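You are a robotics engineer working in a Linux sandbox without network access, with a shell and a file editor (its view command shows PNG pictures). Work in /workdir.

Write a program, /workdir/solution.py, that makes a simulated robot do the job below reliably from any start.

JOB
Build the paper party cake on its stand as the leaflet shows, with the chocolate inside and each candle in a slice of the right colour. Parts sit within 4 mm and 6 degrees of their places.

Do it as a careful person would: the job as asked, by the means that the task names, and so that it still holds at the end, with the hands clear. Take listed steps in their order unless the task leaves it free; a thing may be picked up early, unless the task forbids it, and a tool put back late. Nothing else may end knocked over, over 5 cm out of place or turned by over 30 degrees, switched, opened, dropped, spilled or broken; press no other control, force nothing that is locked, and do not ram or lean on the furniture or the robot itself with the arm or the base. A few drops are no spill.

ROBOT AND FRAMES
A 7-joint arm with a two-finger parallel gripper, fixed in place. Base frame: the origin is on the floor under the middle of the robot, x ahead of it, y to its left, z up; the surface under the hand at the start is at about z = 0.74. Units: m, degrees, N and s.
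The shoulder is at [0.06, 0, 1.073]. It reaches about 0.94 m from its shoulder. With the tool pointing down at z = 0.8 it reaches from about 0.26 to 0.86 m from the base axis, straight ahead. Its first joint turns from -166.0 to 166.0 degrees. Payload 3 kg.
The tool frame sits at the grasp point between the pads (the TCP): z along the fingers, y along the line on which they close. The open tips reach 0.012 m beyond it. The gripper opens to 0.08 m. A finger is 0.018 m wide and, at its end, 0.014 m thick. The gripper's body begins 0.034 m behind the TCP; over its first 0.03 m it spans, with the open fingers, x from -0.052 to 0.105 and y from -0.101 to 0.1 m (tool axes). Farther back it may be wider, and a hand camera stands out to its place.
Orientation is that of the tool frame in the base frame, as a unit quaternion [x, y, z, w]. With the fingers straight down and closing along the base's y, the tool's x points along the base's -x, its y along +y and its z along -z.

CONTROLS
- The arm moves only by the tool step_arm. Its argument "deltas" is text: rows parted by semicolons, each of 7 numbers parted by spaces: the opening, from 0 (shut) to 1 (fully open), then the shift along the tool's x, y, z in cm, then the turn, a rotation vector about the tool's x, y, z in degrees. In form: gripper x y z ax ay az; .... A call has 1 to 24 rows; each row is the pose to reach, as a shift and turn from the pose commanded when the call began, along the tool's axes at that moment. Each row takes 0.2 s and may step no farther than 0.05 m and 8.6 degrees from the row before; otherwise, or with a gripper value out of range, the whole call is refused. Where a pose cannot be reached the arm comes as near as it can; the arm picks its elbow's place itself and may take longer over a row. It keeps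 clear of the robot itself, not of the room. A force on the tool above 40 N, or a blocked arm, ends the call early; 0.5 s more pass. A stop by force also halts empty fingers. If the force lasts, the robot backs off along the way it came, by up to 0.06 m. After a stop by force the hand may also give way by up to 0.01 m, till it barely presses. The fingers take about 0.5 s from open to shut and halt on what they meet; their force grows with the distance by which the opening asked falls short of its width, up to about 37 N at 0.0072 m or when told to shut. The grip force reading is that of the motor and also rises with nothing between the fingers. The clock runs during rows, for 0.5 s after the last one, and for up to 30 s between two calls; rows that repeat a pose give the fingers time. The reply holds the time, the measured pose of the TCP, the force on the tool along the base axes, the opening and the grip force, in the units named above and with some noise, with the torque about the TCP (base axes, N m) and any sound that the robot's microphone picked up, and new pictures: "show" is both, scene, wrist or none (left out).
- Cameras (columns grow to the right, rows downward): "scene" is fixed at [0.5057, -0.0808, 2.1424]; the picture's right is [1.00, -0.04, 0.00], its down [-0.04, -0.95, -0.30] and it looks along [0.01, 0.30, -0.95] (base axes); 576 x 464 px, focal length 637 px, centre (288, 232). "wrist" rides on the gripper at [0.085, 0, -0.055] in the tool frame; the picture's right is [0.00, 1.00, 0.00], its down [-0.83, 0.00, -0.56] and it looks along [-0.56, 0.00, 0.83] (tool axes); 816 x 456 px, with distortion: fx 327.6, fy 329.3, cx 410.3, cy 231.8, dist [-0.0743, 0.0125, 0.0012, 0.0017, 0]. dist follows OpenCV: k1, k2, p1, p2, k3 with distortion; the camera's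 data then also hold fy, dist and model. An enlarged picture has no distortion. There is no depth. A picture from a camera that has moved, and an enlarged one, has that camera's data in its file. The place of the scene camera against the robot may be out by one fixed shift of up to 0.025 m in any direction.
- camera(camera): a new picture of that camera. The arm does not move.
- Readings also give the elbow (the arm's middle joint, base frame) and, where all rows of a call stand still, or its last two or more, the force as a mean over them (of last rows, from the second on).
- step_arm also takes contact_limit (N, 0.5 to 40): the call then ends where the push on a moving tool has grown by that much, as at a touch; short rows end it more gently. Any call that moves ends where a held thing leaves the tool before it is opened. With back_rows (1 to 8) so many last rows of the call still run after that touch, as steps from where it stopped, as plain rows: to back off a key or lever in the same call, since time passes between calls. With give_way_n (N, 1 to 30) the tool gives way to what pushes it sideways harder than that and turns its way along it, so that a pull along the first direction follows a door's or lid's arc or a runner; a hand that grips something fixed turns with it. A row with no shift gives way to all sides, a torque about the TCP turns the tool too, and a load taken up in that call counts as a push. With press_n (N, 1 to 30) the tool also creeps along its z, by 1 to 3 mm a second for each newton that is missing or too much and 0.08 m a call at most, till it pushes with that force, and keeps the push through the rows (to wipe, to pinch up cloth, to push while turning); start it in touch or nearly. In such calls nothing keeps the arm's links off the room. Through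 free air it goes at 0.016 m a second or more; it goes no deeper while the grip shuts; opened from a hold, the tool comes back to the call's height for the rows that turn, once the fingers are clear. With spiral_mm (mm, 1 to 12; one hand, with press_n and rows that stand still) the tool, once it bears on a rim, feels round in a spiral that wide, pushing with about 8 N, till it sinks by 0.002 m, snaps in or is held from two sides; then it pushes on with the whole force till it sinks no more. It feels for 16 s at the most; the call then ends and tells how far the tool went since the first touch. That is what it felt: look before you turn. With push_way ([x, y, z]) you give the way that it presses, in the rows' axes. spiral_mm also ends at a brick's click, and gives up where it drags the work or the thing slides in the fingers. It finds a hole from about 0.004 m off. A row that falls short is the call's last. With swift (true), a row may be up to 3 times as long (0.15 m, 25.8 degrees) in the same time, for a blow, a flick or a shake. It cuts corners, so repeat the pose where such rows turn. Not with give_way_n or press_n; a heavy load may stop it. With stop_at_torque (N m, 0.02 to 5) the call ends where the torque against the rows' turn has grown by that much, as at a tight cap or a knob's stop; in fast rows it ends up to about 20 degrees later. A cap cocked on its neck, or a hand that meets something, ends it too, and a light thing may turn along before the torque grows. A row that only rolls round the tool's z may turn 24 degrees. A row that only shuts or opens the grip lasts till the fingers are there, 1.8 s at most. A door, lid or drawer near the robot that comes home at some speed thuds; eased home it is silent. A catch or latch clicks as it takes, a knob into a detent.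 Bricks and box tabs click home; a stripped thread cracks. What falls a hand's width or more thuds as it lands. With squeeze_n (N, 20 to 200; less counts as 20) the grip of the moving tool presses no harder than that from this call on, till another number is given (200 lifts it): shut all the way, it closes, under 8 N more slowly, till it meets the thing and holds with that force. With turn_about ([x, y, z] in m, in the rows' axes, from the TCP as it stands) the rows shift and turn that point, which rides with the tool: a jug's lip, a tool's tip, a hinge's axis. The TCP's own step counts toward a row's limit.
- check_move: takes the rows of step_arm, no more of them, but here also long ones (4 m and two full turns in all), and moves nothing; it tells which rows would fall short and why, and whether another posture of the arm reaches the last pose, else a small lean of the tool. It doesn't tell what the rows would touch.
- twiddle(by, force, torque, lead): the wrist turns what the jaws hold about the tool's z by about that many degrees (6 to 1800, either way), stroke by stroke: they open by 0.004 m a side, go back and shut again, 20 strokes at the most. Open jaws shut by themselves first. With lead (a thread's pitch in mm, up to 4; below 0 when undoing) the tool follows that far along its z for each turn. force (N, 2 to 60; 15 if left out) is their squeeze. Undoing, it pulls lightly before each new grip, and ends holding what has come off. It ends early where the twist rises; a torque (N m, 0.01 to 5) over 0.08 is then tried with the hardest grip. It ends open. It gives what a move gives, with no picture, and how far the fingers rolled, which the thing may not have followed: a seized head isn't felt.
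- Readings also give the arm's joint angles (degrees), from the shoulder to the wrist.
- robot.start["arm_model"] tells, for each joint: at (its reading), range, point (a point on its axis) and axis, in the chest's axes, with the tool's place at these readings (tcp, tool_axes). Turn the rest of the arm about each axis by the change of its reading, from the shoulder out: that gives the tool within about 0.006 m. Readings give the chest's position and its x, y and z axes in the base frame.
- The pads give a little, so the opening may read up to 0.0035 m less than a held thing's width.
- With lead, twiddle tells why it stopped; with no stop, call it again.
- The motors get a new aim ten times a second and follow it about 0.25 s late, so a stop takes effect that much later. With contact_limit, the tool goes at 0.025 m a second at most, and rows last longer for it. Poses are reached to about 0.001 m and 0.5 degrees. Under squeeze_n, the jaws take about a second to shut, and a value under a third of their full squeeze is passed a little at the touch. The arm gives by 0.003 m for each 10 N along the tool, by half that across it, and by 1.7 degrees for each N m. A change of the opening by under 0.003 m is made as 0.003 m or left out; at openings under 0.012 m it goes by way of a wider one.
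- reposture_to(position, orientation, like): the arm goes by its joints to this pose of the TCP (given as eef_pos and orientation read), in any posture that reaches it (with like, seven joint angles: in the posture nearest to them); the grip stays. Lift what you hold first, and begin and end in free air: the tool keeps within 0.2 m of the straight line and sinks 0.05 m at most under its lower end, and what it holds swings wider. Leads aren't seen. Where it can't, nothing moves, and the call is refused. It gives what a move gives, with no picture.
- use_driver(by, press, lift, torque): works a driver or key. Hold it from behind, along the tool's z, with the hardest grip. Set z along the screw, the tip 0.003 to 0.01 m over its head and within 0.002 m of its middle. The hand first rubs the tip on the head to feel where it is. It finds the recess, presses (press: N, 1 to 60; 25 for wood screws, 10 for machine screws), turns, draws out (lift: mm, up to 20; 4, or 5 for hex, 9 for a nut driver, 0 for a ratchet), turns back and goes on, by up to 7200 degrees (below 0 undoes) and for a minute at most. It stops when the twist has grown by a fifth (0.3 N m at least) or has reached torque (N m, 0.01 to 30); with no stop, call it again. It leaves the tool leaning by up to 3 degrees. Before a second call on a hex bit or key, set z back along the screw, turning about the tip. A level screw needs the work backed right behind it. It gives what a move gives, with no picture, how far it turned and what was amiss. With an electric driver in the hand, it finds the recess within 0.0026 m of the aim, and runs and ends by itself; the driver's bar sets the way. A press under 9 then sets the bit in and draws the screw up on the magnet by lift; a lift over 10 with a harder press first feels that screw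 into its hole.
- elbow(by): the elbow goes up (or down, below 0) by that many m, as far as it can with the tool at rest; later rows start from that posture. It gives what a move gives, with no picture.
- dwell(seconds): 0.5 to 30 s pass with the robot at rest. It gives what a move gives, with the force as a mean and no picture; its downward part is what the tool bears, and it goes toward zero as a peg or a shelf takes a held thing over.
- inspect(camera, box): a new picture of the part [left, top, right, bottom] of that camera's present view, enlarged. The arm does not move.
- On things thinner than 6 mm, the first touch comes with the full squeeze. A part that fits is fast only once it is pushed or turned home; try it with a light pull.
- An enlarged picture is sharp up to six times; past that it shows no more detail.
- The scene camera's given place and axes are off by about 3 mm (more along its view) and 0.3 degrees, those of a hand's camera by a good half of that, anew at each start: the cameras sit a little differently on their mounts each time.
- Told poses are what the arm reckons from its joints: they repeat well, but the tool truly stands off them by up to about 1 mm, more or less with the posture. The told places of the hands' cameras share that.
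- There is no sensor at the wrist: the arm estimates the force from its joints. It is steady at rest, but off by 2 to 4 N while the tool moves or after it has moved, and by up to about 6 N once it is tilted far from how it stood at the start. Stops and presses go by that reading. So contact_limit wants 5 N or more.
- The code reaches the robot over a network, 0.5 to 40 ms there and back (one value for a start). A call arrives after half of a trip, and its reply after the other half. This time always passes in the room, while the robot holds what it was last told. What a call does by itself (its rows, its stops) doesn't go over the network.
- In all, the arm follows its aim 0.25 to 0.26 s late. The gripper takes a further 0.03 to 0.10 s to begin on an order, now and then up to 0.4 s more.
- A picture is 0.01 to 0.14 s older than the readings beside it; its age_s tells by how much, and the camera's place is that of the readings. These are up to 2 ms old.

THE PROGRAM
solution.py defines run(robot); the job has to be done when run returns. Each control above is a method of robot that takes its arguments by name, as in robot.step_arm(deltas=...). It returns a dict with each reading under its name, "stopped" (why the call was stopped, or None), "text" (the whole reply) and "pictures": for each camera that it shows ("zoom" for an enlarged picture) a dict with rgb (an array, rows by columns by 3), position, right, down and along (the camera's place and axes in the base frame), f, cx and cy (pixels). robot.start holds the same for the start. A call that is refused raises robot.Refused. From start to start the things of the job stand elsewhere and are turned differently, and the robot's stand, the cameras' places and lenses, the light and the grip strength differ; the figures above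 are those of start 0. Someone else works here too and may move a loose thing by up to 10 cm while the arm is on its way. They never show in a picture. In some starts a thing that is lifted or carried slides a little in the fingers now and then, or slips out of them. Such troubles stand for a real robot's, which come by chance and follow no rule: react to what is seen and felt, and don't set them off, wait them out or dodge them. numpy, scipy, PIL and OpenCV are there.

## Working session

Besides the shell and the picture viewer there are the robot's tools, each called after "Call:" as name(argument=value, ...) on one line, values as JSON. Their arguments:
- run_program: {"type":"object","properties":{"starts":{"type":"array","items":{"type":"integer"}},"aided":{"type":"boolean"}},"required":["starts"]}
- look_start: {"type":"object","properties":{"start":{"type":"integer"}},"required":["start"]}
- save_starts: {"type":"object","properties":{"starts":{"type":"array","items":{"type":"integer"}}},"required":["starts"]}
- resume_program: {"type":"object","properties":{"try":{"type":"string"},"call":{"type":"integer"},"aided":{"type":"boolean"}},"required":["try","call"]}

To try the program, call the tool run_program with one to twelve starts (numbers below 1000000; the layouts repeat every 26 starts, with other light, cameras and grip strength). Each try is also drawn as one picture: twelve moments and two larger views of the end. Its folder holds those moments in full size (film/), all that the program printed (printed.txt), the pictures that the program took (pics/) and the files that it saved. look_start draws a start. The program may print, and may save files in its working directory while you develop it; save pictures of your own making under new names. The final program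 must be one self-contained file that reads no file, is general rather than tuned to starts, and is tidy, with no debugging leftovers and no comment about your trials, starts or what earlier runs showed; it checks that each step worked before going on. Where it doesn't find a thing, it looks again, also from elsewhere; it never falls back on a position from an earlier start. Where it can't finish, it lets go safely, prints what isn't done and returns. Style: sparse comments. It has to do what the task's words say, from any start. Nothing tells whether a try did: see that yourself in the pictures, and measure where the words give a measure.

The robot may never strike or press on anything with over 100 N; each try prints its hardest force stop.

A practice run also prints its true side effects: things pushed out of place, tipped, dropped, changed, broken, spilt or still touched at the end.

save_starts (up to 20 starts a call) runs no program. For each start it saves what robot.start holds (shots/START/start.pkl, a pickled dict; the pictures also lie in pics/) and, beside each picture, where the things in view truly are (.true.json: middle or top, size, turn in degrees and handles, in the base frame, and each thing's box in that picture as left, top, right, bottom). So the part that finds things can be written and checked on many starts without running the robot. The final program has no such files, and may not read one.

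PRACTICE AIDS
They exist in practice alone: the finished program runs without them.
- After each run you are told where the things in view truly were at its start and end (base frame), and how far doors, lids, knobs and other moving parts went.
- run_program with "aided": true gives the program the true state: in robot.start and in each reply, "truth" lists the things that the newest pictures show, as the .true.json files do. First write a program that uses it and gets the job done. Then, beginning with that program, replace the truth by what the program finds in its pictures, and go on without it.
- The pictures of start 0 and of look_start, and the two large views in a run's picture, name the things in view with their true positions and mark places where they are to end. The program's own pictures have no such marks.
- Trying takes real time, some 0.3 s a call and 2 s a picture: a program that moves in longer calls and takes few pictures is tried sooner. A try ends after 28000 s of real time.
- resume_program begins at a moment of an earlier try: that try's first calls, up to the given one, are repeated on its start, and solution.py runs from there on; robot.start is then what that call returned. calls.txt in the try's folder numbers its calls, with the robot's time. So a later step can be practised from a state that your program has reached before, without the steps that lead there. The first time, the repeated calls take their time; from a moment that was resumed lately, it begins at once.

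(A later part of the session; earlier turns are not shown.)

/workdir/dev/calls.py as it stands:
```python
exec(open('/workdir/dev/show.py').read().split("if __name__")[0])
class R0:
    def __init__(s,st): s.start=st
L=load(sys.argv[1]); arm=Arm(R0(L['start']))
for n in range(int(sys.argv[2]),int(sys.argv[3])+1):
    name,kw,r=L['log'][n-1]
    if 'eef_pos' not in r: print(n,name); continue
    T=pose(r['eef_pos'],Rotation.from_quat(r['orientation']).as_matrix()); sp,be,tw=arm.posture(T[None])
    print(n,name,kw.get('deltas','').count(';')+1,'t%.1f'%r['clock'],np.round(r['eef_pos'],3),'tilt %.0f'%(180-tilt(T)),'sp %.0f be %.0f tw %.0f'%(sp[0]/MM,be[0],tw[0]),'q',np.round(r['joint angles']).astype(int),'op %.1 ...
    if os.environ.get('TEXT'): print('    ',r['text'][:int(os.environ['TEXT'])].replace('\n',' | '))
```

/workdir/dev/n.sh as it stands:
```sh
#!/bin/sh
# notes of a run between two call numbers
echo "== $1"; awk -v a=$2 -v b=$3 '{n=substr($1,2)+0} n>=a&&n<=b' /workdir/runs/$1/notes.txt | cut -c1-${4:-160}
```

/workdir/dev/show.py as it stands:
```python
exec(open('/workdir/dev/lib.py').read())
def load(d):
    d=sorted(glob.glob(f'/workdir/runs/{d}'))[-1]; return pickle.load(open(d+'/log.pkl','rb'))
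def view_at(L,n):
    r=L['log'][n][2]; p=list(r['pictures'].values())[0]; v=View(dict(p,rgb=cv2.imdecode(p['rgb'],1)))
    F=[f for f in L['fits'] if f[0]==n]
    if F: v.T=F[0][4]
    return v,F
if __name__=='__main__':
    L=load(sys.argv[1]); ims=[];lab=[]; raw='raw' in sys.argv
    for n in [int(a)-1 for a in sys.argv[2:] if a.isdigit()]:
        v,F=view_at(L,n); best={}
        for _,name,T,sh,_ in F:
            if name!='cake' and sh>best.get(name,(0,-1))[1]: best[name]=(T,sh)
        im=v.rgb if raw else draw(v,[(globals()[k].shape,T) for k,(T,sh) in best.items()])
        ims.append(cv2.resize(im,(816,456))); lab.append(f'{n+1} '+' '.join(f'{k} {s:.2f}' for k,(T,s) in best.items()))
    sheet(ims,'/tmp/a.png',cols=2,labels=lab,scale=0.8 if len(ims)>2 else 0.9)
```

```bash
cd /workdir; cat src/a_head.py src/d_parts.py src/e_arm.py
```

```text
"""Builds the paper party cake on its stand, step by step as the leaflet shows."""
import contextlib
import itertools
from collections import namedtuple

import cv2
import numpy as np
from numpy.linalg import inv, norm
from scipy import ndimage
from scipy.spatial import ConvexHull
from scipy.spatial.transform import Rotation

MM = 1e-3
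UP = np.array([0.0, 0.0, 1.0])


# ---------------------------------------------------------------- poses

def pose(p=(0, 0, 0), R=None):
    T = np.eye(4)
    T[:3, 3] = p
    if R is not None:
        T[:3, :3] = R
    return T


def turn(axis, degrees):
    c, s = np.cos(np.radians(degrees)), np.sin(np.radians(degrees))
    i, j = {'x': (1, 2), 'y': (2, 0), 'z': (0, 1)}[axis]
    T = np.eye(4)
    T[i, i], T[i, j], T[j, i], T[j, j] = c, -s, s, c
    return T


def apply(T, points):
    return np.asarray(points) @ T[:3, :3].T + T[:3, 3]


def shifted(T, by):
    return pose(T[:3, 3] + by, T[:3, :3])


def rotvec(R):
    return Rotation.from_matrix(R[:3, :3]).as_rotvec()


def rotmat(v):
    return cv2.Rodrigues(np.asarray(v, float))[0]


def difference(A, B):
    """The shift and the turn (base axes) that take A to B."""
    return np.r_[B[:3, 3] - A[:3, 3], rotvec(B @ inv(A))]


def nudged(T, step):
    return pose(T[:3, 3] + step[:3], rotmat(step[3:]) @ T[:3, :3])


def unit(v):
    return v / np.maximum(norm(v, axis=-1, keepdims=True), 1e-12)


def wrap(angle, period=360.0):
    return (angle + period / 2) % period - period / 2


def heading(v):
    return np.degrees(np.arctan2(v[1], v[0]))


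def flat(degrees):
    return np.array([np.cos(np.radians(degrees)), np.sin(np.radians(degrees)), 0.0])


def tilt(T):
    return np.degrees(np.arccos(np.clip(T[2, 2], -1, 1)))


def askew(T):
    """Whether none of its axes stands upright."""
    return np.abs(T[2, :3]).max() < np.cos(np.radians(4))


def level(T):
    """The nearest upright pose."""
    return pose(T[:3, 3]) @ turn('z', np.degrees(np.arctan2(T[1, 0] - T[0, 1], T[0, 0] + T[1, 1])))


def apart(A, B):
    return norm(A[:3, 3] - B[:3, 3])


# ---------------------------------------------------------------- the kit (mm)

def stand_shape():
    shape = Shape().circle(81, 6, 120, inside=1).circle(81, -4, 120, 0.5, inside=1)
    section = ((0, 4.5), (-1, 0), (1, 0), (-1, 2.5), (1, 2.5))
    rib = Shape().solid([(x, y, z) for x in (32, 77) for y, z in section])
    for y, z in section[:3]:
        rib.line((34, y, z), (72, y, z), 0.5, 2.7)
    for k in range(6):
        shape.join(rib, turn('z', 60 * k))
    return shape.drum((81, -4), (81, 0)).drum((81, -36), (81, 6), hides=False)


def slice_shape():
    """A wedge with its origin under the hole and x pointing outward."""
    corners = [(12.56, 36.56), (-29.5, 12.27), (-29.5, -12.27), (12.56, -36.56)]
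    shape = Shape().circle(3.7, 38, 24, inside=-1)
    for z, weight, inside in ((38, 1, 0), (0, 0.4, 0), (14.7, 0.4, 1), (20.1, 0.4, -1)):
        shape.circle(75.5, z, 36, weight, -53.5, 28.96, inside)
        for a, b in zip(corners, corners[1:]):
            shape.line((*a, z), (*b, z), weight, 2, inside)
    for a in corners:
        shape.line((*a, 0), (*a, 38), 0.5)
    arc = [75.5 * flat(a)[:2] - (53.5, 0) for a in np.linspace(-28.96, 28.96, 9)]
    return shape.solid([(*a, z) for a in arc + corners[1:3] for z in (0, 38)])


def box_shape():
    shape = Shape().circle(29, 44, 72).circle(25.9, 43, 72, inside=-1).cone(29, 9.5, 29, 44, 16)
    shape.circle(29, 9.5, 60, 0.5).circle(29, 15.9, 60, 0.5)
    return shape.drum((29, 9.5), (29, 42.5)).drum((23, 0), (23, 9.5)).drum((29, 42), (29, 44), hides=False)


def chocolate_shape(upturned=False):
    profile = [(r, 19.4 - z if upturned else z) for r, z in ((13.85, 0), (14.05, 11), (11.75, 14.75), (2.4, 19.4))]
    shape = Shape(smooth=True)
    for low, high, n in zip(profile, profile[1:], (10, 4, 5)):
        shape.cone(*low, *high, n)
    for r, z in profile:
        shape.circle(r, z, 48, 0.7)
    return shape.drum(*profile)


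def lid_shape():
    shape = Shape().circle(29, 14, 72).circle(29, 5.9, 72, 0.5).cone(29, 5.9, 29, 14, 4)
    shape.cone(3.46, 15, 3.46, 22.7, 6).circle(3.46, 15, 16, 0.5).circle(1.94, 24, 10, 0.3)
    return shape.drum((29, 5.9), (29, 14), (28, 15)).drum((3.46, 15), (3.46, 22.7), (1.94, 24)).drum((25, 0), (25, 6))


def top_shape():
    shape = Shape().circle(18, 24, 60).circle(3.8, 24, 24, inside=-1).circle(18, 0, 48, 0.5).cone(18, 0, 18, 24, 12)
    return shape.drum((18, 0), (18, 24))


def stick_shape(height):
    shape = Shape().cone(3.47, 1.3, 3.47, height, int(height / 2)).circle(3.47, 1.3, 24).circle(1.94, 0, 16)
    return shape.drum((1.94, 0), (3.47, 1.3), (3.47, height))


def candle_shape():
    shape = stick_shape(52.1).circle(3.47, 52.1, 16).cone(1, 52.6, 3, 56.7, 3).cone(3, 56.7, 0.4, 66, 6)
    return shape.drum((1, 52.1), (3, 56.7), (0.4, 66))


def star_shape():
    """The star lies in the plane of x and z."""
    shape = stick_shape(42)
    points = np.array([(8.53 if k % 2 else 19) * flat(90 + 36 * k)[[0, 2, 1]] + (0, 0, 50.2) for k in range(10)])
    half = np.array([0, 3.6, 0])
    shape.loop(points - half).loop(points + half)
    for k, point in enumerate(points):
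        shape.line(point - half, point + half, 0.5)
        if k % 2 == 0:
            shape.solid([p + h for p in (points[k - 1], point, points[k + 1], points.mean(0)) for h in (half, -half)])
    return shape


def holder_shape():
    square = np.array([(-1, -1, 0), (1, -1, 0), (1, 1, 0), (-1, 1, 0)])
    shape = Shape().loop(square * 11 + UP * 14, 0.5).loop(square * 11, 0.3)
    return shape.solid(cuboid((-11, 11), (-11, 11), (0, 14)))


def leaflet_shape():
    """An A3 board with its lower edge along x, leaning back toward y."""
    rise = flat(60)[[2, 0, 1]]
    left, right = np.array([(-210, 0, 8), (210, 0, 8)])
    shape = Shape().loop([left, right, right + rise * 297, left + rise * 297], step=6, inside=1)
    for low in range(0, 297, 9):
        face = [side + rise * up for side in (left, right) for up in (low, low + 9)]
        shape.solid(face + [(p[0], 170, 0) for p in face], hides=False)
    return shape


class Kind:
    """period: the turn after which it looks the same (0 if round)
    grips: middle (x, y), heading of the closing line, width
    tips: heights of the fingertips over its foot, the best first
    entry, rim: how far over its seat it first meets the cake, and how high the cake then stands round it
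    give: how far it is squashed by each newton of grip; housed: its shape with the holder in which it stands
    """

    def __init__(self, name, shape, period=0, grips=(), tips=(), entry=0, rim=0, give=0, housed=None):
        self.name, self.shape, self.period, self.grips, self.tips = name, shape, period, grips, tips
        self.entry, self.rim, self.give, self.housed = entry * MM, rim * MM, give * MM, housed
        self.height = shape.corners[:, 2].max()
        self.skin = np.vstack([skin_of(hull, 6 * MM) for hull in shape.hulls]) if grips else None

    def bottom(self, T):
        return apply(T, self.shape.corners)[:, 2].min()


STAND = Kind('stand', stand_shape(), 60)
HOLDER = Kind('holder', holder_shape(), 90)
LEAFLET = Kind('leaflet', leaflet_shape(), 360)
MAT = Kind('mat', Shape().solid(cuboid((-390, 390), (-215, 115), (-9, 0)), hides=False), 360)
OTHER_WORK = Kind('other work', Shape().solid(cuboid((490, 700), (-20, 400), (-9, 120)), hides=False), 360)
CAKE = Kind('cake', Shape().drum((78, 0), (78, 42)).drum((31, 0), (31, 108)))
SLICE = Kind('slice', slice_shape(), 360, [(-3.75, 0, 0, 51.4), (-3.3, -9.1, 120, 63.3), (-3.3, 9.1, 60, 63.3)],
             (20, 28), 38, 6, 0.135)
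BOX = Kind('round tier box', box_shape(), 0, [(0, 0, 0, 58)], (24, 34), 10, 10, 0.03)
CHOCOLATE = Kind('chocolate', chocolate_shape(), 0, [(0, 0, 0, 28)], (6,), 31, 31)
LID = Kind('lid', lid_shape(), 0, [(0, 0, 0, 58)], (8.5, 10.5), 5.9, 5.9, 0.1)
TOP = Kind('top tier', top_shape(), 0, [(0, 0, 0, 36)], (7, 14), 9, 0, 0.045)
STAR = Kind('star', star_shape(), 180, [(0, 0, 90, 7.2)], (41,), 14, 14, 0, star_shape().join(HOLDER.shape))
CANDLE = Kind('candle', candle_shape(), 0, [(0, 0, 0, 7)], (32, 40), 14, 14, 0, candle_shape().join(HOLDER.shape))


def tilts(*degrees):
    return [turn('x', a) for a in degrees]


# how a part may look after a fall; the chocolate may go in either way up
FALLEN = {SLICE: [(SLICE.shape, [turn('y', a) @ turn('z', b) for a in (25, 90) for b in (0, 120, -120)])],
          BOX: [(BOX.shape, tilts(30, 58, 90))],
          LID: [(LID.shape, tilts(20, 40, 60))],
          TOP: [(TOP.shape, tilts(30, 60, 90))],
          CHOCOLATE: [(CHOCOLATE.shape, tilts(30, 60, 90)), (chocolate_shape(upturned=True), tilts(0, 26, 57))],
          STAR: [(STAR.shape, tilts(90) + [turn('y', 75)]), (STAR.shape, tilts(75, 105))],
          CANDLE: [(CANDLE.shape, tilts(90)), (CANDLE.shape, tilts(60, 75, 105))]}

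STEPS = ((SLICE, 'pink', 3), (SLICE, 'brown', 3), (BOX, 'teal', 1), (CHOCOLATE, 'gold', 1), (LID, 'white', 1),
         (TOP, 'pink', 1), (STAR, 'gold', 1), (CANDLE, 'blue', 3), (CANDLE, 'gold', 3))
BAYS = dict(pink=(270, 30, 150), brown=(90, 210, 330))
BAY_RADIUS = 54.3 * MM
CANDLE_GOES_IN = dict(blue='pink', gold='brown')
STACK = {BOX: (STAND, 28), CHOCOLATE: (BOX, 13), LID: (BOX, 38.1), TOP: (LID, 15), STAR: (TOP, 10),
         CANDLE: (SLICE, 24)}
PLATE = 36 * MM  # the stand's floor over the mat
MAT_THICKNESS = 9 * MM
TABLE_HEIGHT = 0.74

# ranges of hue, saturation and value, and the size of a patch (mm)
COLOURS = dict(pink=((-35, 12), (0.2, 0.62), (0.3, 9), 36), brown=((5, 32), (0.45, 1), (0.08, 0.68), 50),
               teal=((140, 185), (0.36, 1), (0.42, 9), 50), gold=((36, 66), (0.62, 1), (0.2, 9), 14),
               white=((-60, 300), (0, 0.2), (0.7, 9), 50), blue=((190, 235), (0.4, 1), (0.12, 9), 14),
               pale=((62, 175), (0.04, 0.24), (0.6, 9), 150), mat=((130, 195), (0.14, 0.6), (0.12, 0.7), 0))
STAND_TINT = np.array([0.96, 1.07, 0.97])
MAT_VALUE = 0.45


def colour_masks(view, gains=1.0):
    """For each named colour, where the picture shows it; the mat sets the brightness."""
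    rgb = cv2.GaussianBlur(view.rgb, (0, 0), 0.7) * gains / 255
    h, s, v = np.moveaxis(cv2.cvtColor(rgb.astype(np.float32), cv2.COLOR_RGB2HSV), 2, 0)
    h = (h + 60) % 360 - 60
    mat = (h > 130) & (h < 195) & (s > 0.14) & (v > 0.15) & view.valid
    v = v * (MAT_VALUE / np.median(v[mat]) if mat.mean() > 0.02 else 1)
    return {name: np.all([view.valid] + [(c >= low) & (c <= high) for c, (low, high) in zip((h, s, v), ranges[:3])], 0)
            for name, ranges in COLOURS.items()}


def spots(view, mask, frame, reach, size, least):
    """Places on the frame's level, within reach (x, y), where the mask covers a patch of that size; best first."""
    x, y = (np.arange(-r, r, 2 * MM) for r in reach)
    grid = apply(frame, np.stack([*np.meshgrid(x, y), np.zeros((len(y), len(x)))], -1))
    cover = lookup(mask.astype(np.float32), view.project(grid), cv2.BORDER_CONSTANT)
    cover = cv2.GaussianBlur(cover, (0, 0), size / 7)
    peaks = (cover > least) & (cover == ndimage.maximum_filter(cover, int(size / 2) | 1))
    return list(grid[peaks][np.argsort(-cover[peaks])])


# ---------------------------------------------------------------- hand and arm

DOWN = pose(R=np.diag([-1.0, 1.0, -1.0]))  # fingers down, camera looking along x
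WIDEST = 80 * MM
SQUEEZE = 20
LIGHTEST_GRIP, GOOD_GRIP, FIRMEST_GRIP = 1.6, 2.4, 5.5
PINCH_GIVE = 0.3 * MM  # of jaws and paper together, for each newton
TOUCH = 6
MOST_CALLS = 2500

FINGER = Shape().solid(cuboid((-9, 9), (0, 14), (-6, 12))).solid(
    [*cuboid((-9, 9), (2, 15), [-6]), *cuboid((-11, 11), (10, 26), (-24, -34))])
PALM = Shape().solid([*cuboid((-20, 20), (-98, 98), [-34]), *cuboid((-27, 27), (-102, 102), [-55]),
                      *cuboid((-33, 33), (-103, 103), [-100])]).solid(cuboid((-53, -20), (-15, 15), (-84, -41)))
FINGER_SKIN = np.vstack([skin_of(hull, step * MM) for hull, step in zip(FINGER.hulls, (3.5, 6))])
BODY_SKIN = np.vstack([skin_of(hull, 9 * MM) for hull in PALM.hulls] + [
    skin_of(cuboid(*sides), step) * MM for *sides, step in (
        ((70, 106), (-16, 16), (-82, -43), 9), ((30, 75), (-17, 17), (-105, -58), 12),
        ((-52, 52), (-90, 90), (-165, -100), 30), ((-55, 55), (-55, 55), (-290, -165), 40))])
WRIST_SKIN = skin_of(cuboid((-150, -30), (-80, 80), (-265, -150)), 18) * MM  # x points away from the forearm


class Setback(Exception):
    """A step went wrong and can be tried again."""


class Obstacle(Setback):
    """The hand met something where nothing was expected."""


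class Stuck(Exception):
    """The job can't go on."""


def jaws(opening):
    return [turn('z', side) @ pose((0, opening / 2, 0)) for side in (0, 180)]


def finger_skin(opening):
    return np.vstack([apply(jaw, FINGER_SKIN) for jaw in jaws(opening)])


class Arm:
    def __init__(self, robot):
        self.robot, self.state, self.calls = robot, robot.start, 0
        self.aim, self.grip, self.gripped = self.pose, 1.0, None
        self.lens = robot.start['pictures']['wrist']
        self.mount, self.fix = inv(self.pose) @ View(self.lens).T, np.eye(4)
        model = robot.start['arm_model']
        _, shoulder, _, elbow, wrist, _, _ = np.array(model['point'])
        self.shoulder = shoulder + robot.start['chest position']
        self.upper, self.fore = norm(elbow - shoulder), norm(wrist - elbow)
        self.kink = np.arccos(unit(wrist - elbow) @ model['axis'][4])
        self.length = (model['tcp'] - wrist) @ model['axis'][6]
        self.offset = np.sqrt(((model['tcp'] - wrist) ** 2).sum() - self.length ** 2)
        self.twist_middle, self.twist_span = np.mean(model['range'][6]), np.ptp(model['range'][6]) / 2

    @property
    def pose(self):
        return pose(self.state['eef_pos'], Rotation.from_quat(self.state['orientation']).as_matrix())

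    @property
    def opening(self):
        return self.state['opening']

    @property
    def holds(self):
        return self.gripped is not None and self.opening > self.gripped - 2.5 * MM and self.state['grip_force'] > 0.9

    def call(self, name, **arguments):
        self.calls += 1
        if self.calls > MOST_CALLS:
            raise Stuck('too many attempts')
        reply = getattr(self.robot, name)(**arguments)
        if 'eef_pos' in reply:
            self.state = reply
        return reply

    def posture(self, poses):
        """With the elbow up: the reach to spare (m), the wrist's bend, and its twist from the middle of its range."""
        z = poses[:, :3, 2]
        hub = poses[:, :3, 3] - self.length * z - self.shoulder
        forearm = unit(hub * (1, 1, 0)) - 0.4 * UP
        for _ in range(4):
            side = unit(forearm - z * (forearm * z).sum(1, keepdims=True))
            wrist = hub - self.offset * side
            far = norm(wrist, axis=1, keepdims=True)
            fold = np.arccos(np.clip((self.fore ** 2 + far ** 2 - self.upper ** 2) / (2 * self.fore * far), -1, 1))
            slope = np.arcsin(wrist[:, 2:] / far) - fold - self.kink
            forearm = unit(wrist * (1, 1, 0)) * np.cos(slope) + UP * np.sin(slope)
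        twist = heading([-(side * poses[:, :3, 0]).sum(1), (side * poses[:, :3, 1]).sum(1)])
        bend = np.degrees(np.arccos(np.clip((forearm * z).sum(1), -1, 1)))
        return self.upper + self.fore - far[:, 0], bend, wrap(twist - self.twist_middle)

    def strain(self, poses, slack=0.0):
        """A cost for each pose, infinite where the arm can't take it."""
        spare, bend, twist = self.posture(poses)
        play = self.twist_span - np.abs(twist)
        cost = (3, 4, 3) @ np.clip([1 - spare / 0.025, 1 - bend / 35, 1 - play / 45], 0, 1) + 4 * (spare < 0.005)
        able = (spare > 0.001 - 0.002 * slack) & (spare < 0.44) & (bend > 12 - 4 * slack) & (play > 16 - 8 * slack)
        return np.where(able, cost, np.inf)

    def unfold(self, T):
        """Place, lean and heading, the last counted the way that the wrist can turn."""
        axis = np.cross(-UP, T[:3, 2])
        lean = unit(axis) * np.arctan2(norm(axis), -T[2, 2])
        facing = heading(-rotmat(-lean) @ T[:3, 0])
        near = heading(T[:3, 3] - self.shoulder) - self.twist_middle - self.posture(T[None])[2][0]
        return np.r_[T[:3, 3], lean, np.radians(near + wrap(facing - near))]

    def between(self, A, B, step=0.03):
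        a, b = self.unfold(A), self.unfold(B)
        turned = np.degrees(norm(b[3:6] - a[3:6]) + abs(b[6] - a[6]))
        n = int(max(apart(A, B) / step, turned / 7)) + 1
        return [pose(c[:3], rotmat(c[3:6])) @ turn('z', np.degrees(c[6])) @ DOWN for c in np.linspace(a, b, n + 1)[1:]]

    def follow(self, path, **options):
        """Runs through the poses; returns why it was stopped, if it was."""
        mended = False
        while path:
            part = path[:20]
            rows = [(self.grip, *(100 * T[:3, 3]), *np.degrees(rotvec(T))) for T in inv(self.aim) @ np.array(part)]
            deltas = ';'.join(' '.join(f'{value:.4f}' for value in row) for row in rows)
            stopped = self.call('step_arm', deltas=deltas, squeeze_n=SQUEEZE, **options)['stopped']
            short = stopped or apart(part[-1], self.pose) > 5 * MM
            self.aim = self.pose if short else nudged(part[-1], 0.4 * difference(part[-1], self.pose))
            if self.gripped is not None and not self.holds:
                raise Setback('the part slipped out of the fingers')
            if not short:
                path = path[20:]
            elif 'left the tool' in str(stopped):  # a light grip may be taken for a lost one
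                k = max(int(np.argmin([norm(difference(self.aim, T) * (1, 1, 1, 0.2, 0.2, 0.2)) for T in part])), 1)
                path = self.between(self.aim, path[k]) + path[k + 1:] if k < len(path) else []
            elif stopped or mended or norm(self.state['force']) > TOUCH or apart(part[-1], self.pose) > 15 * MM:
                return stopped or 'fell short'
            else:
                mended, path = True, self.between(self.aim, part[-1]) + path[20:]
        return None

    def move(self, T, step=0.02, **options):
        return self.follow(self.between(self.aim, T, step) + [T], **options)

    def open_to(self, width):
        self.grip, self.gripped = float(np.clip(width / WIDEST, 0, 1)), None
        self.follow([self.aim] * 2)

    def pinch(self, width):
        """Grips a paper part lightly. The jaws crush what stands a millimetre in their way, so the touch is
        left to their shortest stroke, which runs a little past the opening asked."""
        least, more, enough = width + 1.3 * MM, 0.5 * MM, GOOD_GRIP
        for _ in range(12):
            self.open_to(least + more + 4 * MM)
            self.open_to(least + more)
            start = self.opening
            if start < least:
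                more += 0.3 * MM
                continue
            for stroke in (2.05 * MM, 2.4 * MM):
                if self.opening > start - 0.8 * MM and self.state['grip_force'] < 1:
                    self.open_to(start - stroke)
            force = self.state['grip_force']
            if force > enough:
                self.gripped = self.opening
                return
            if force > 1:
                least, more, enough = self.opening + 1.6 * MM, 0.2 * MM, max(enough - 0.3, LIGHTEST_GRIP)
            else:
                least, more = start - (FIRMEST_GRIP - force) * PINCH_GIVE, 0.5 * MM

    def clasp(self, width):
        """Grips a firm part with the least steady squeeze."""
        self.open_to(0)
        if width - 4 * MM < self.opening < width + 2 * MM:
            self.gripped = self.opening

    def raise_elbow(self):
        across = np.cross(UP, unit((self.pose[:3, 3] - self.length * self.pose[:3, 2] - self.shoulder) * (1, 1, 0)))
        if abs((self.state['elbow'] - self.shoulder) @ across) > 0.06:
            self.call('elbow', by=0.2)
            self.aim = self.pose

    def look(self, points=None):
        """A picture of the hand's camera, enlarged about the points if any are given."""
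        size = np.array(self.lens['rgb'].shape[1::-1])
        share = 1.0
        if points is not None:
            c = apply(inv(self.pose @ self.mount @ self.fix), points)
            xy = np.clip(c[:, :2] / np.maximum(c[:, 2:], 0.02), -1.5, 1.5)
            xy = xy * np.polyval([*self.lens['dist'][1::-1], 1], (xy ** 2).sum(1, keepdims=True))
            pixels = np.clip(xy * (self.lens['f'], self.lens['fy']) + (self.lens['cx'], self.lens['cy']), 0, size)
            share = max((np.ptp(pixels, axis=0) / size).max() + 0.04, 1 / 6)
        if share < 0.9:
            half = share * size / 2
            middle = np.clip((pixels.min(0) + pixels.max(0)) / 2, half, size - half)
            box = [int(value) for value in (*(middle - half), *(middle + half))]
            view = View(self.call('inspect', camera='wrist', box=box)['pictures']['zoom'])
        else:
            view = View(self.call('camera', camera='wrist')['pictures']['wrist'])
        view.tool = pose(self.pose[:3, 3], (view.T @ inv(self.mount))[:3, :3])
        view.T = view.tool @ self.mount @ self.fix
        fingers = [planes for jaw in jaws(self.opening) for planes in FINGER.solids_at(view.tool @ jaw)]
        view.hand = [planes - (0, 0, 0, 1.2 * MM) for planes in PALM.solids_at(view.tool) + fingers]
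        return view

    def facing(self, point, distance, bearing, slope):
        """The tool's pose from which the camera looks at the point, down by slope degrees."""
        T = turn('z', bearing) @ DOWN @ turn('y', slope - np.degrees(np.arcsin(self.mount[2, 2])))
        camera = T @ self.mount
        return shifted(T, point - camera[:3, 2] * distance - camera[:3, 3])


class Relief:
    """The heights of all that stands on the table, widened by four margins."""
    TIGHT, FAIR, WIDE, AMPLE = range(4)
    CORNER = np.array([-0.7, -0.45, 0.0])

    def __init__(self, mat, hulls):
        self.frame = shifted(inv(mat), -self.CORNER)
        heights = np.full((1000, 1400), -MAT_THICKNESS, np.float32)
        for hull in sorted((apply(self.frame, hull) for hull in hulls), key=lambda hull: hull[:, 2].max()):
            outline = cv2.convexHull((hull[:, :2] / MM * 16).astype(np.int32))
            cv2.fillConvexPoly(heights, outline, float(hull[:, 2].max()), shift=4)
        self.maps = []
        for size in (3, 7, 11, 21):
            heights = cv2.dilate(heights, cv2.getStructuringElement(cv2.MORPH_ELLIPSE, (size, size)))
            self.maps.append(heights)

    def room(self, poses, points):
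        """For each margin and pose, the least height of the points over the relief."""
        M = (self.frame @ poses).astype(np.float32)
        x, y, z = np.moveaxis(M[:, :3, :3] @ points.T.astype(np.float32) + M[:, :3, 3:], 1, 0)
        cells = np.clip(y / MM + 0.5, 0, 999).astype(int) * 1400 + np.clip(x / MM + 0.5, 0, 1399).astype(int)
        return np.array([(z - heights.take(cells)).min(1) for heights in self.maps])
```

```bash
cd /workdir; cat src/f_table.py
```

```text
# ---------------------------------------------------------------- what is where

BORNE_OUT = 0.6
ROOM_TO_SLIDE = 20 * MM  # under a carried part
MAT_PLANES = planes_of(MAT.shape.corners * (1, 1, 9))


class Thing:
    def __init__(self, kind, colour='', T=None):
        self.kind, self.colour, self.T = kind, colour, T
        self.shape = kind.shape  # as it is looked for
        self.seat = None  # its place in the cake, once it is there
        self.lost_at = None

    def forget(self):
        self.lost_at, self.T, self.seat = self.T[:3, 3], None, None

    @property
    def lying(self):
        return bool(self.kind.housed) and tilt(self.T) > 45

    def __str__(self):
        return f'{self.colour} {self.kind.name}'.replace('gold candle', 'yellow candle')

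    @property
    def hulls(self):
        return [apply(self.T, hull) for hull in self.kind.shape.hulls]

    @property
    def corners(self):
        return apply(self.T, self.kind.shape.corners)

    @property
    def solids(self):
        return self.kind.shape.solids_at(self.T)


class Table:
    """Finds the things, keeps their places, and moves the hand among them."""

    def __init__(self, arm):
        self.arm = arm
        self.stand, self.mat, self.leaflet = Thing(STAND), Thing(MAT), Thing(LEAFLET)
        self.fixtures = [self.stand, self.mat, self.leaflet]
        self.parts = [Thing(kind, colour) for kind, colour, count in STEPS for _ in range(count)]
        self.held = self.in_hand = None
        self.gains = 1.0
        self.sides = itertools.cycle((0, 60, -60))

    def things(self, but=()):
        return [thing for thing in self.fixtures + self.parts
                if thing.T is not None and thing is not self.held and thing not in but]

    def blockers(self, *but):
        return [planes for thing in self.things(but) for planes in thing.solids]

    def relief(self, *but, also=()):
        return Relief(self.mat.T, [hull for thing in [*self.things(but), *also] for hull in thing.hulls])

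    def missing(self):
        return [part for part in self.parts if part.T is None]

    def holders_at(self, T):
        return [thing for thing in self.fixtures if thing.kind is HOLDER and apart(thing.T, T) < 0.012]

    # -- moving about

    def body_room(self, relief, poses):
        twists = self.arm.posture(poses)[2] + self.arm.twist_middle
        wrists = poses @ np.array([turn('z', 180 - twist) for twist in twists])
        return np.minimum(relief.room(poses, BODY_SKIN), relief.room(wrists, WRIST_SKIN))

    def awkwardness(self, relief, poses, opening):
        """A cost for standing in each pose, infinite where the hand would touch something or can't get."""
        cost = self.arm.strain(poses)
        able = np.isfinite(cost)
        if able.any():
            tips = relief.room(poses[able], finger_skin(opening)) < 0.8 * MM
            body = self.body_room(relief, poses[able]) < np.array([[3], [3], [8], [8]]) * MM
            closeness = (0, 4, 1, 0) @ tips + (0, 0, 4, 4) @ body
            cost[able] += np.where(tips[Relief.TIGHT] | body[Relief.FAIR], np.inf, closeness)
        return cost

    def route(self, relief, goal):
        """Straight up, across as low as is safe, and straight down."""
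        start = self.arm.aim
        load = finger_skin(max(self.arm.opening, self.arm.grip * WIDEST))
        if self.held:
            load = np.vstack([load, apply(self.in_hand, self.held.kind.skin)])
        lowest = min(apply(T, load)[:, 2].min() - T[2, 3] for T in (start, goal))
        least = max(min(start[2, 3], goal[2, 3]), self.mat.T[2, 3] + 0.052 - lowest)
        headroom = ROOM_TO_SLIDE if self.held else 7 * MM
        hub = pose(apply(self.mat.T, (0, -0.14, 0))) @ turn('z', heading(self.mat.T[:3, 1])) @ DOWN
        for corners, margin in itertools.product(([start, goal], [start, hub, goal]), (Relief.AMPLE, Relief.WIDE)):
            for height in least + np.r_[0:0.06:0.01, 0.06:0.32:0.02]:
                tops = [shifted(T, UP * max(height - T[2, 3], 0)) for T in corners]
                across = tops[:1] + [T for A, B in zip(tops, tops[1:]) for T in self.arm.between(A, B)]
                fine = [T for A, B in zip(across, across[1:]) for T in self.arm.between(A, B, 0.012)]
                checked = np.array(fine + tops)
                if (np.isfinite(self.arm.strain(checked, slack=1)).all()
                        and relief.room(checked, load)[Relief.WIDE].min() > headroom
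                        and self.body_room(relief, checked)[margin].min() > 10 * MM):
                    return self.arm.between(start, tops[0], 0.02) + across + tops[-1:] + self.arm.between(
                        tops[-1], goal, 0.02) + [goal]
        return None

    def run_path(self, path):
        stopped = self.arm.follow(path)
        if stopped:
            raise Obstacle(f'the move was stopped ({stopped})')
        self.arm.raise_elbow()

    def travel(self, goal):
        path = self.route(self.relief(), goal)
        if path is None:
            raise Setback('no clear way')
        self.run_path(path)

    def view_from_near(self, point, distance, aside=0, slope=65):
        """Takes the camera where it sees the point, as nearly as it can from the asked side and slope."""
        outward = heading(point - self.arm.shoulder)
        options = np.array(list(itertools.product(range(-180, 180, 15), (0, -10, 10, -20), (1, 1.2, 1.5))))
        poses = np.array([self.arm.facing(point, distance * far, outward + aside + bearing, slope + steeper)
                          for bearing, steeper, far in options])
        relief = self.relief()
        cost = np.abs(options - (0, 0, 1)) @ (1 / 15, 1 / 6, 10) + self.awkwardness(relief, poses, self.arm.opening)
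        for k in np.argsort(cost)[:12]:
            if np.isfinite(cost[k]) and (path := self.route(relief, poses[k])):
                self.run_path(path)
                return True
        return False

    # -- the fixed things

    def stand_spots(self, view):
        level = pose(self.arm.shoulder * (1, 1, 0) + UP * (TABLE_HEIGHT + MAT_THICKNESS + PLATE))
        found = spots(view, colour_masks(view)['pale'], level, (0.9, 0.9), COLOURS['pale'][3], 0.3)
        return [spot for spot in found if 0.35 < norm(spot - level[:3, 3]) < 0.85][:3]

    def spot_stand(self, view, spot):
        guesses = search(STAND.shape, view, [pose(spot) @ turn('z', a) for a in range(0, 60, 4)], 0.045, 2.5 * MM)
        return best_of(*(fit(STAND.shape, view, T, doubt((4, 4, 6), (1, 1, 3)), reaches=(6, 4, 3, 2, 1.2, 0.7))
                         for T in guesses[:3]))

    def find_stand(self):
        arm, pictures = self.arm, self.arm.robot.start['pictures']
        hints = [spot for name in ('wrist', 'scene') for spot in self.stand_spots(View(pictures[name]))]
        ahead = heading(arm.pose[:3, 3] - arm.shoulder)
        hints += [flat(ahead + a) * 0.65 + UP * TABLE_HEIGHT for a in (0, 40, -40, 80, -80)]
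        for hint in hints:
            goal = arm.facing(hint, 0.42, heading(hint - arm.shoulder), 56)
            goal[2, 3] = max(goal[2, 3], TABLE_HEIGHT + 0.31)
            if not np.isfinite(arm.strain(goal[None])[0]):
                continue
            arm.raise_elbow()
            arm.move(goal, 0.03)
            view = arm.look()
            for spot in self.stand_spots(view):
                T, share = self.spot_stand(view, spot)
                if share > BORNE_OUT:
                    self.stand.T = level(T)
                    return view
        raise Stuck('the stand was not found')

    def lay_out(self, view):
        """Takes the mat's turn and the light's tint from a picture of the stand."""
        floor = lookup(view.rgb, view.project(apply(self.stand.T, ring(20, 0, 40) * MM))[None])[0]
        tint = np.median(floor, axis=0)
        self.gains = STAND_TINT * tint.mean() / tint
        mask = colour_masks(view, self.gains)['mat'].astype(np.float32)
        (x0, y0, _), (x1, y1, _) = MAT.shape.corners.min(0), MAT.shape.corners.max(0)
        grid = cuboid(np.linspace(x0, x1, 40), np.linspace(y0, y1, 20), [-PLATE])
        self.stand.T = max((self.stand.T @ turn('z', a) for a in range(0, 360, 60)), key=lambda T: lookup(
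            mask, view.project(apply(T, grid))[None], cv2.BORDER_CONSTANT).mean())
        self.mat.T = self.stand.T @ pose(-UP * PLATE)
        self.fixtures.append(Thing(OTHER_WORK, T=self.mat.T))

    def find_leaflet(self, view):
        behind = self.mat.T @ pose((0.05, 0.2, -MAT_THICKNESS))
        guesses = search(LEAFLET.shape, view, [behind @ turn('z', a) for a in range(-45, 46, 2)], 0.16, 4 * MM)
        T, share = best_of(*(fit(LEAFLET.shape, view, T, doubt((10, 10, 2), (0.5, 0.2, 3)), reaches=(8, 5, 3, 2, 1))
                             for T in guesses[:5]))
        if share > 0.5:
            self.leaflet.T = T
        else:
            self.fixtures += [Thing(LEAFLET, T=self.mat.T @ pose((x, 0.115, -MAT_THICKNESS))) for x in (-0.05, 0.2)]

    def calibrate(self):
        """Finds how the camera really sits on the hand, from views of the stand from all round."""
        rows, misses = [np.eye(12)[6:] / np.repeat((3 * MM, np.radians(0.3)), 3)[:, None]], [np.zeros(6)]
        scale = np.repeat((0.4 * MM, np.radians(0.12)), 3)
        for view_point in ((0.34, 0, 50), (0.26, -50, 85), (0.18, -95, 60), (0.18, -10, 50), (0.3, 45, 55),
                           (0.18, 100, 80), (0.22, 170, 70)):
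            if not self.view_from_near(self.stand.T[:3, 3], *view_point):
                continue
            view = self.arm.look(self.stand.corners)
            T, share = self.spot_stand(view, self.stand.T[:3, 3])
            T = T @ turn('z', -60 * round(heading((inv(self.stand.T) @ T)[:2, 0]) / 60))
            if share > BORNE_OUT:
                T, _ = fit(STAND.shape, view, T, doubt((9, 9, 9), (3, 3, 3)), reaches=(1, 0.7, 0.5))
                R = view.T[:3, :3]
                moves = np.block([[R, np.cross(R.T, T[:3, 3] - view.eye).T], [np.zeros((3, 3)), R]])
                rows.append(np.hstack([np.eye(6), -moves]) / scale[:, None])
                misses.append(difference(self.stand.T, T) / scale)
        if len(rows) < 4:
            raise Stuck('the stand was seen too seldom to set the camera by')
        rows.append(np.eye(12)[3:5] / np.radians(0.05))
        x = np.linalg.lstsq(np.vstack(rows), np.concatenate(misses + [np.zeros(2)]), rcond=None)[0]
        self.stand.T = level(nudged(self.stand.T, x[:6]))
        self.mat.T = self.stand.T @ pose(-UP * PLATE)
        self.arm.fix = nudged(np.eye(4), x[6:])

    # -- the loose parts

    def rests(self, kind, eye, spot, postures):
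        """Poses in which a part may lie on that line of sight: on the mat or the table, across the mat's edge,
        on the stand or on another part."""
        frame = self.mat.T
        eye, spot = apply(inv(frame), [eye, spot])
        low, high = MAT.shape.corners.min(0)[:2], MAT.shape.corners.max(0)[:2]
        decks = {0: [], PLATE: [(0, 0)] + list(ring(BAY_RADIUS, 0, 6)[:, :2])}
        for part in self.things(self.fixtures):
            if part.kind in (SLICE, BOX, TOP) and tilt(part.T) < 5:
                *place, top = apply(inv(frame) @ part.T, UP * part.kind.height)
                decks.setdefault(next((deck for deck in decks if abs(deck - top) < 1.5 * MM), top), []).append(place)
        poses = []
        for posture in postures:
            middle = apply(posture, UP * 0.6 * kind.height)
            rise = middle[2] - kind.bottom(posture)
            for deck, bearers in decks.items():
                place = (eye + (spot - eye) * (deck + rise - eye[2]) / (spot[2] - eye[2]))[:2]
                beyond = np.r_[place - high, low - place]
                if deck:
                    ways = [(np.eye(4), deck)] * int(norm(bearers - place, axis=1).min() < 0.04)
                else:
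                    ways = ([(np.eye(4), 0)] * int(beyond.max() < 0.02)
                            + [(np.eye(4), -MAT_THICKNESS)] * int(beyond.max() > -0.01)
                            + [(turn('z', 90 * k) @ turn('y', lean), -MAT_THICKNESS) for k in range(4)
                               for lean in (12, 24) if abs(beyond[k]) < 0.045 and not kind.housed])
                yaws = range(0, 360, 12) if kind is SLICE or tilt(posture) > 1 else [0]
                for (lean, ground), yaw in itertools.product(ways, yaws):
                    T = lean @ turn('z', yaw) @ posture
                    foot = place - T[:2, 2] * 0.6 * kind.height
                    poses.append(frame @ shifted(T, (*foot, ground - kind.bottom(T))))
        return poses

    def settled(self, kind, T, eye, ground):
        """The pose on the same line of sight in which the part touches the ground and isn't sunk in the mat."""
        way = (eye - T[:3, 3]) / (eye - T[:3, 3])[2]
        T = shifted(T, way * (ground - kind.bottom(T)))
        points = apply(inv(self.mat.T) @ T, kind.shape.corners)
        return shifted(T, way * np.clip(-(points @ MAT_PLANES[:, :3].T + MAT_PLANES[:, 3]).max(1), 0, None).max())

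    def locate(self, part, view, spot):
        """The share borne out, pose and shape of the best fit there: standing, or else fallen."""
        kind, blockers = part.kind, self.blockers()
        near = [planes for thing in self.things() if norm(thing.T[:3, 3] - spot) < 0.15 for planes in thing.solids]
        best = (0.0, None, None)
        for shape, postures in [(kind.housed or kind.shape, [np.eye(4)])] + FALLEN[kind] * (part.lost_at is not None):
            if best[0] > 0.75 or not (guesses := self.rests(kind, view.eye, spot, postures)):
                continue
            for guess in search(shape, view, guesses, 0.03, 1.5 * MM, near)[:4 + len(postures)]:
                spread = doubt((3, 3, 3), (6, 6, 6)) if tilt(guess) > 4 else doubt((3, 3, 1), (1.5, 1.5, 6))
                fitted, share = fit(shape, view, guess, spread, blockers, (4, 3, 2, 2, 1.2, 0.7, 0.5))
                T = self.settled(kind, fitted, view.eye, kind.bottom(guess))
                share -= 0.02 * max(apart(T, fitted) / MM - 3, 0)
                known = any(apart(other.T, T) < 0.015 for other in self.things(self.fixtures))
                if not known and view.shows(view.project(apply(T, kind.shape.corners))).mean() > 0.6:
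                    best = max(best, (share, T, shape), key=lambda result: result[0])
        return best

    def coverage(self, view, mask, kind, T):
        """How much of the part's outline the mask fills."""
        inside = view.silhouette([apply(T, hull) for hull in kind.shape.hulls]) > 0
        return (mask & inside).sum() / max(inside.sum(), 1)

    def unexplained(self, view, colour):
        """Where no known thing can account for that colour."""
        plain = [self.mat] + [self.stand] * (colour != 'white')
        plain += [part for part in self.parts if part.seat and part.kind.give and colour in ('blue', 'gold')]
        known = view.silhouette([hull for thing in self.things(plain) for hull in thing.hulls])
        return cv2.dilate(known, np.ones((5, 5), np.uint8)) == 0

    def scan(self):
        """Looks closely at each patch of colour that might be a missing part."""
        wide = self.arm.look()
        masks = colour_masks(wide, self.gains)
        frame = self.mat.T @ pose((0, -0.02, 0.025))
        for colour in ('pink', 'brown', 'white', 'blue', 'gold', 'teal'):
            patches = masks[colour] & self.unexplained(wide, colour)
            for spot in spots(wide, patches, frame, (0.5, 0.28), COLOURS[colour][3], 0.12)[:10]:
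                wanted = {part.kind: part for part in self.missing()[::-1] if part.colour == colour}.values()
                pixel = wide.project(spot[None])
                if (not wanted or unit(spot - wide.eye)[2] > -0.62 or not wide.shows(pixel, 25)[0]
                        or not lookup(self.unexplained(wide, colour).astype(np.uint8), pixel[None])[0, 0]):
                    continue
                view = self.arm.look(spot + cuboid((-48, 48), (-48, 48), (-25, 35)) * MM)
                share, T, shape, part = max(((*self.locate(part, view, spot), part) for part in wanted),
                                            key=lambda result: result[0])
                if share > BORNE_OUT and self.coverage(wide, masks[colour], part.kind, T) > 0.12:
                    part.T, part.shape = T, shape
                    if shape is part.kind.housed and not self.holders_at(T):
                        self.fixtures.append(Thing(HOLDER, T=level(T)))

    def survey(self):
        """Looks about, and again from other sides, until no part is missing."""
        views = [(apply(self.mat.T, (x, -0.03, 0)), 0.34) for x in (0.26, 0, -0.26)]
        for first in [part.lost_at for part in self.missing() if part.lost_at is not None][:1]:
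            views = [(first, 0.25)] + sorted(views, key=lambda view: norm(view[0] - first))
        for _ in range(3):
            aside = self.missing() and next(self.sides)
            for point, distance in views:
                if self.missing() and self.view_from_near(point, distance, aside, 65):
                    self.scan()

    def get_bearings(self):
        view = self.find_stand()
        self.lay_out(view)
        self.find_leaflet(view)
        self.calibrate()
        self.survey()
```

```bash
cd /workdir; export OMP_NUM_THREADS=1; sh dev/n.sh 050_start143 368 425 170; python3 dev/calls.py 050_start143 374 412 | cut -c1-210
```

```text
== 050_start143
[370]  sight [1.  0.  0.3] [-0.4 -0.  -0. ] [0.86]
[372] step 6 stop: None F [-1.5 -0.8 -0.1] z 0.7946 open 17.1 
[373]  sight [ 0.3  0.1 -0.6] [ 0.  -0.1 -0. ] [0.89]
[377]  held [-2.4 -0.   1.3] [ 0.1 -0.3  0. ] [0.81, 0.81] open 7.0/19.6
[377]  cake [-0.6 -0.5  0.1] [0. 0. 0.] [-0.7 -0.4  0.4] [-0.2 -0.1  0.3] [0.47, 0.78]
[378] step 8 stop: None F [-1.3 -1.7  0.7] z 0.8762 open 7.0 
[379]  held [-0.4  0.   0.8] [ 0.   0.9 -0. ] [0.76, '..', 0.79] open 7.0/20.5
[379]  cake [-0.3  0.2 -0.1] [0.  0.  0.1] [-0.4  0.2 -0.1] [-0.1  0.  -0.3] [0.54, 0.81]
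[380] step 8 stop: None F [-0.6 -1.7 -0.7] z 0.8780 open 7.0 
[381]  held [-0.8  0.   0.7] [ 0.   0.6 -0. ] [0.82, 0.82] open 7.0/19.9
[381]  cake [ 0.2 -0.1  0. ] [0.  0.  0.1] [ 0.2 -0.1  0.1] [-0.1 -0.   0.1] [0.54, 0.77]
[382] step 8 stop: None F [-0.3 -0.4  0. ] z 0.8783 open 7.0 
[383]  held [-0.  0. -0.] [-0.  -0.1 -0. ] [0.82, 0.82] open 7.0/20.4
[383]  cake [-0.2  0.1  0. ] [ 0.  0. -0.] [-0.2  0.1  0. ] [-0.  0.  0.] [0.54, 0.76]
[384] step 6 stop: in row 4: F [-0.3 -1.3  0. ] z 0.8685 open 7.0 
[385]  held [-0.3 -0.  -1. ] [-0.  -1.7  0. ] [0.88, 0.88] open 7.0/19.8
[385]  cake [0. 0. 0.] [ 0.  0. -0.]  [0.21]
[386] step 10 stop: in row 3: F [ 0.1 -2.8  2.9] z 0.8680 open 7.0 
[387]  held [ 0.5 -0.2 -0. ] [0.2 0.5 0.1] [0.88, 0.88] open 7.0/20.0
[387]  cake [0. 0. 0.] [ 0.  0. -0.]  [0.19]
[387]  left 10.5
[388] PRINT Trying again: the blue candle did not go home.
[390]  held [-0.1  0.2  0.7] [-0.2  0.9 -0.1] [0.85, 0.85] open 6.6/20.0
[390]  cake [0.1 0.1 0.3] [0. 0. 0.] [0.2 0.2 0.4] [-0.1 -0.   0. ] [0.48, 0.78]
[391] step 8 stop: None F [ 0.2 -1.3 -0.6] z 0.8782 open 6.6 
[392]  held [-0.1  0.   0.2] [-0.   0.3 -0. ] [0.81, 0.81] open 6.6/20.2
[392]  cake [-0.1 -0.2 -0.3] [ 0.  0. -0.] [-0.1 -0.2 -0.3] [-0.   0.  -0.1] [0.53, 0.79]
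[393] step 6 stop: in row 4: F [-0.5 -1.6  1.7] z 0.8683 open 6.6 
[394]  held [-0.1  0.  -1. ] [-0.  -1.5 -0. ] [0.86, 0.86] open 6.6/20.2
[394]  cake [0. 0. 0.] [0. 0. 0.]  [0.2]
[395] step 10 stop: in row 3: F [-0.2 -1.   2.6] z 0.8678 open 6.6 
[396]  held [ 0.3 -0.2 -0.2] [0.2 0.2 0.2] [0.87, 0.87] open 6.6/19.5
[396]  cake [0. 0. 0.] [0. 0. 0.]  [0.19]
[396]  left 10.4
[397] PRINT Trying again: the blue candle did not go home.
[399]  held [-0.   0.2  0.8] [-0.2  1.1 -0.2] [0.85, 0.85] open 6.6/20.0
[399]  cake [0.2 0.3 0.2] [0.  0.  0.1] [0.4 0.5 0.2] [-0.  -0.   0.1] [0.51, 0.78]
[400] step 8 stop: None F [-0.2 -1.  -0.3] z 0.8785 open 6.6 
[401]  held [-0.1 -0.   0. ] [0. 0. 0.] [0.82, 0.81] open 6.6/19.5
[401]  cake [-0.2 -0.6 -0.1] [ 0.  0. -0.] [-0.2 -0.6 -0.1] [-0.   0.  -0.2] [0.52, 0.79]
[402] step 6 stop: in row 5: F [-1.1 -1.3  1.9] z 0.8681 open 6.6 
[403]  held [ 0.1 -0.1 -0.8] [ 0. -1.  0.] [0.88, 0.88] open 6.6/19.6
[403]  cake [0. 0. 0.] [0. 0. 0.]  [0.19]
[404] step 10 stop: in row 3: F [-1.1 -1.3  3.2] z 0.8676 open 6.6 
[405]  held [ 0.4  0.  -0.2] [-0.   0.4 -0. ] [0.87, 0.87] open 6.6/19.5
[405]  cake [0. 0. 0.] [0. 0. 0.]  [0.18]
[405]  left 10.4
[406] PRINT Trying again: the blue candle did not go home.
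[409]  held [ 0.9 -0.2 -0.5] [0.1 0.1 0.1] [0.76, '..', 0.79] open 6.6/19.3
[409]  cake [0. 0. 0.] [0. 0. 0.]  [0.0, 0.77]
[410] step 8 stop: None F [-0.1 -0.9  0.6] z 0.8158 open 6.6 
[411]  held [-0.3  0.1  0.5] [-0.1  0.5 -0. ] [0.81, 0.82] open 6.6/19.6
[411]  cake [0. 0. 0.] [0. 0. 0.]  [0.0, 0.84]
[412] step 6 stop: None F [0.3 0.  0.1] z 0.7955 open 6.6 
[413]  held [-0.1  0.1  0.2] [-0.  -0.1 -0. ] [0.89, 0.89] open 6.6/19.9
[413]  cake [0. 0. 0.] [0. 0. 0.]  [0.0]
[413]  left -1.3
[418]  cake [0. 0. 0.] [0. 0. 0.]  [0.0]
[418] CHOOSE blue candle cost 7.9 pitch -30 w 7 tip 32.0 r 0.78
[421]  sight [ 0.8  1.1 -1. ] [-1.   0.2  0. ] [0.89]
[423] step 6 stop: None F [-0.4 -1.2 -0.2] z 0.7949 open 17.1 
[424]  sight [0.4 1.7 0.4] [ 0.3 -0.2  0. ] [0.94]
[425] step 8 stop: None F [-1.5 -1.8  0.3] z 0.7947 open 17.1 
374 step_arm 2 t488.1 [0.692 0.305 0.795] tilt 10 sp 68 be 59 tw 59 q [ 33  54 -11  77  13  60   9] op 7.0/19.9 F [-1.5 -0.8  0.3]  
375 step_arm 5 t489.6 [0.692 0.305 0.815] tilt 10 sp 70 be 61 tw 59 q [ 33  51 -11  78  13  61   9] op 7.0/20.0 F [ 0.  -1.  -0.3]  
376 step_arm 18 t493.8 [0.604 0.354 0.89 ] tilt 10 sp 147 be 51 tw 112 q [ 47  33 -18 101  24  53  60] op 7.0/19.6 F [-0.4  0.2  1.5]  
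377 inspect
378 step_arm 4 t495.6 [0.602 0.356 0.876] tilt 11 sp 149 be 49 tw 111 q [ 46  34 -17 101  25  52  60] op 7.0/20.5 F [-1.3 -1.7  0.7]  
379 inspect
380 step_arm 4 t497.4 [0.601 0.356 0.878] tilt 9 sp 150 be 48 tw 113 q [ 47  33 -17 102  24  51  60] op 7.0/19.9 F [-0.6 -1.7 -0.7]  
381 inspect
382 step_arm 4 t499.0 [0.6   0.357 0.878] tilt 9 sp 151 be 48 tw 113 q [ 47  33 -17 102  24  50  61] op 7.0/20.4 F [-0.3 -0.4  0. ]  
383 inspect
384 step_arm 6 t500.6 [0.6   0.357 0.868] tilt 9 sp 151 be 47 tw 113 q [ 47  34 -17 102  24  50  60] op 7.0/19.8 F [-0.3 -1.3  0. ] stopped in row 4: the force on the tool changed by as much a 
385 inspect
386 step_arm 4 t502.0 [0.601 0.357 0.868] tilt 10 sp 150 be 47 tw 112 q [ 46  34 -16 102  25  50  60] op 7.0/20.0 F [ 0.1 -2.8  2.9] stopped in row 3: the force on the tool changed by as much a 
387 inspect
388 step_arm 2 t503.0 [0.6   0.356 0.878] tilt 11 sp 150 be 49 tw 111 q [ 46  33 -16 102  25  51  60] op 6.6/19.8 F [-0.6 -0.8  0.8]  
389 step_arm 7 t505.0 [0.6   0.357 0.892] tilt 11 sp 149 be 51 tw 112 q [ 46  32 -16 102  24  53  60] op 6.6/20.0 F [-1.1 -0.7 -1. ]  
390 inspect
391 step_arm 4 t506.8 [0.6   0.357 0.878] tilt 9 sp 152 be 48 tw 113 q [ 46  33 -17 102  24  50  61] op 6.6/20.2 F [ 0.2 -1.3 -0.6]  
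392 inspect
393 step_arm 6 t508.3 [0.6   0.357 0.868] tilt 9 sp 152 be 47 tw 113 q [ 46  34 -16 102  24  49  61] op 6.6/20.2 F [-0.5 -1.6  1.7] stopped in row 4: the force on the tool changed by as much a 
394 inspect
395 step_arm 4 t509.7 [0.601 0.357 0.868] tilt 10 sp 150 be 48 tw 112 q [ 46  34 -16 102  24  50  60] op 6.6/19.5 F [-0.2 -1.   2.6] stopped in row 3: the force on the tool changed by as much a 
396 inspect
397 step_arm 2 t510.8 [0.6   0.357 0.878] tilt 10 sp 149 be 49 tw 112 q [ 46  33 -16 102  24  52  60] op 6.6/20.0 F [ 0.  -1.1 -0.8]  
398 step_arm 7 t512.8 [0.6   0.357 0.892] tilt 10 sp 149 be 50 tw 112 q [ 46  32 -16 102  23  52  61] op 6.6/20.0 F [-0.1 -1.7 -0.7]  
399 inspect
400 step_arm 4 t514.6 [0.6   0.357 0.878] tilt 9 sp 151 be 48 tw 113 q [ 46  33 -16 102  23  50  61] op 6.6/19.5 F [-0.2 -1.  -0.3]  
401 inspect
402 step_arm 6 t516.3 [0.601 0.358 0.868] tilt 9 sp 150 be 47 tw 112 q [ 46  34 -15 102  23  49  61] op 6.6/19.6 F [-1.1 -1.3  1.9] stopped in row 5: the force on the tool changed by as much a 
403 inspect
404 step_arm 4 t517.6 [0.6   0.358 0.868] tilt 10 sp 149 be 48 tw 112 q [ 45  34 -15 102  24  50  60] op 6.6/19.5 F [-1.1 -1.3  3.2] stopped in row 3: the force on the tool changed by as much a 
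405 inspect
406 step_arm 2 t518.7 [0.601 0.356 0.878] tilt 10 sp 150 be 49 tw 112 q [ 45  33 -15 102  23  51  61] op 6.6/20.3 F [ 0.2 -1.6 -0.9]  
407 step_arm 20 t523.4 [0.757 0.15  0.907] tilt 9 sp 70 be 66 tw 4 q [ 19  43  -7  78  -2  65 -43] op 6.6/20.0 F [-0.2  0.1  0. ]  
408 step_arm 7 t525.3 [0.765 0.137 0.831] tilt 10 sp 66 be 60 tw -1 q [ 18  51  -8  76  -1  59 -50] op 6.6/19.3 F [-1.8 -0.8  0.9]  
409 inspect
410 step_arm 4 t527.2 [0.766 0.136 0.816] tilt 10 sp 64 be 59 tw -1 q [ 18  52  -8  76  -1  58 -50] op 6.6/19.6 F [-0.1 -0.9  0.6]  
411 inspect
412 step_arm 6 t529.1 [0.766 0.136 0.796] tilt 9 sp 65 be 56 tw -1 q [ 18  54  -8  76  -1  56 -50] op 6.6/19.9 F [0.3 0.  0.1]  
```

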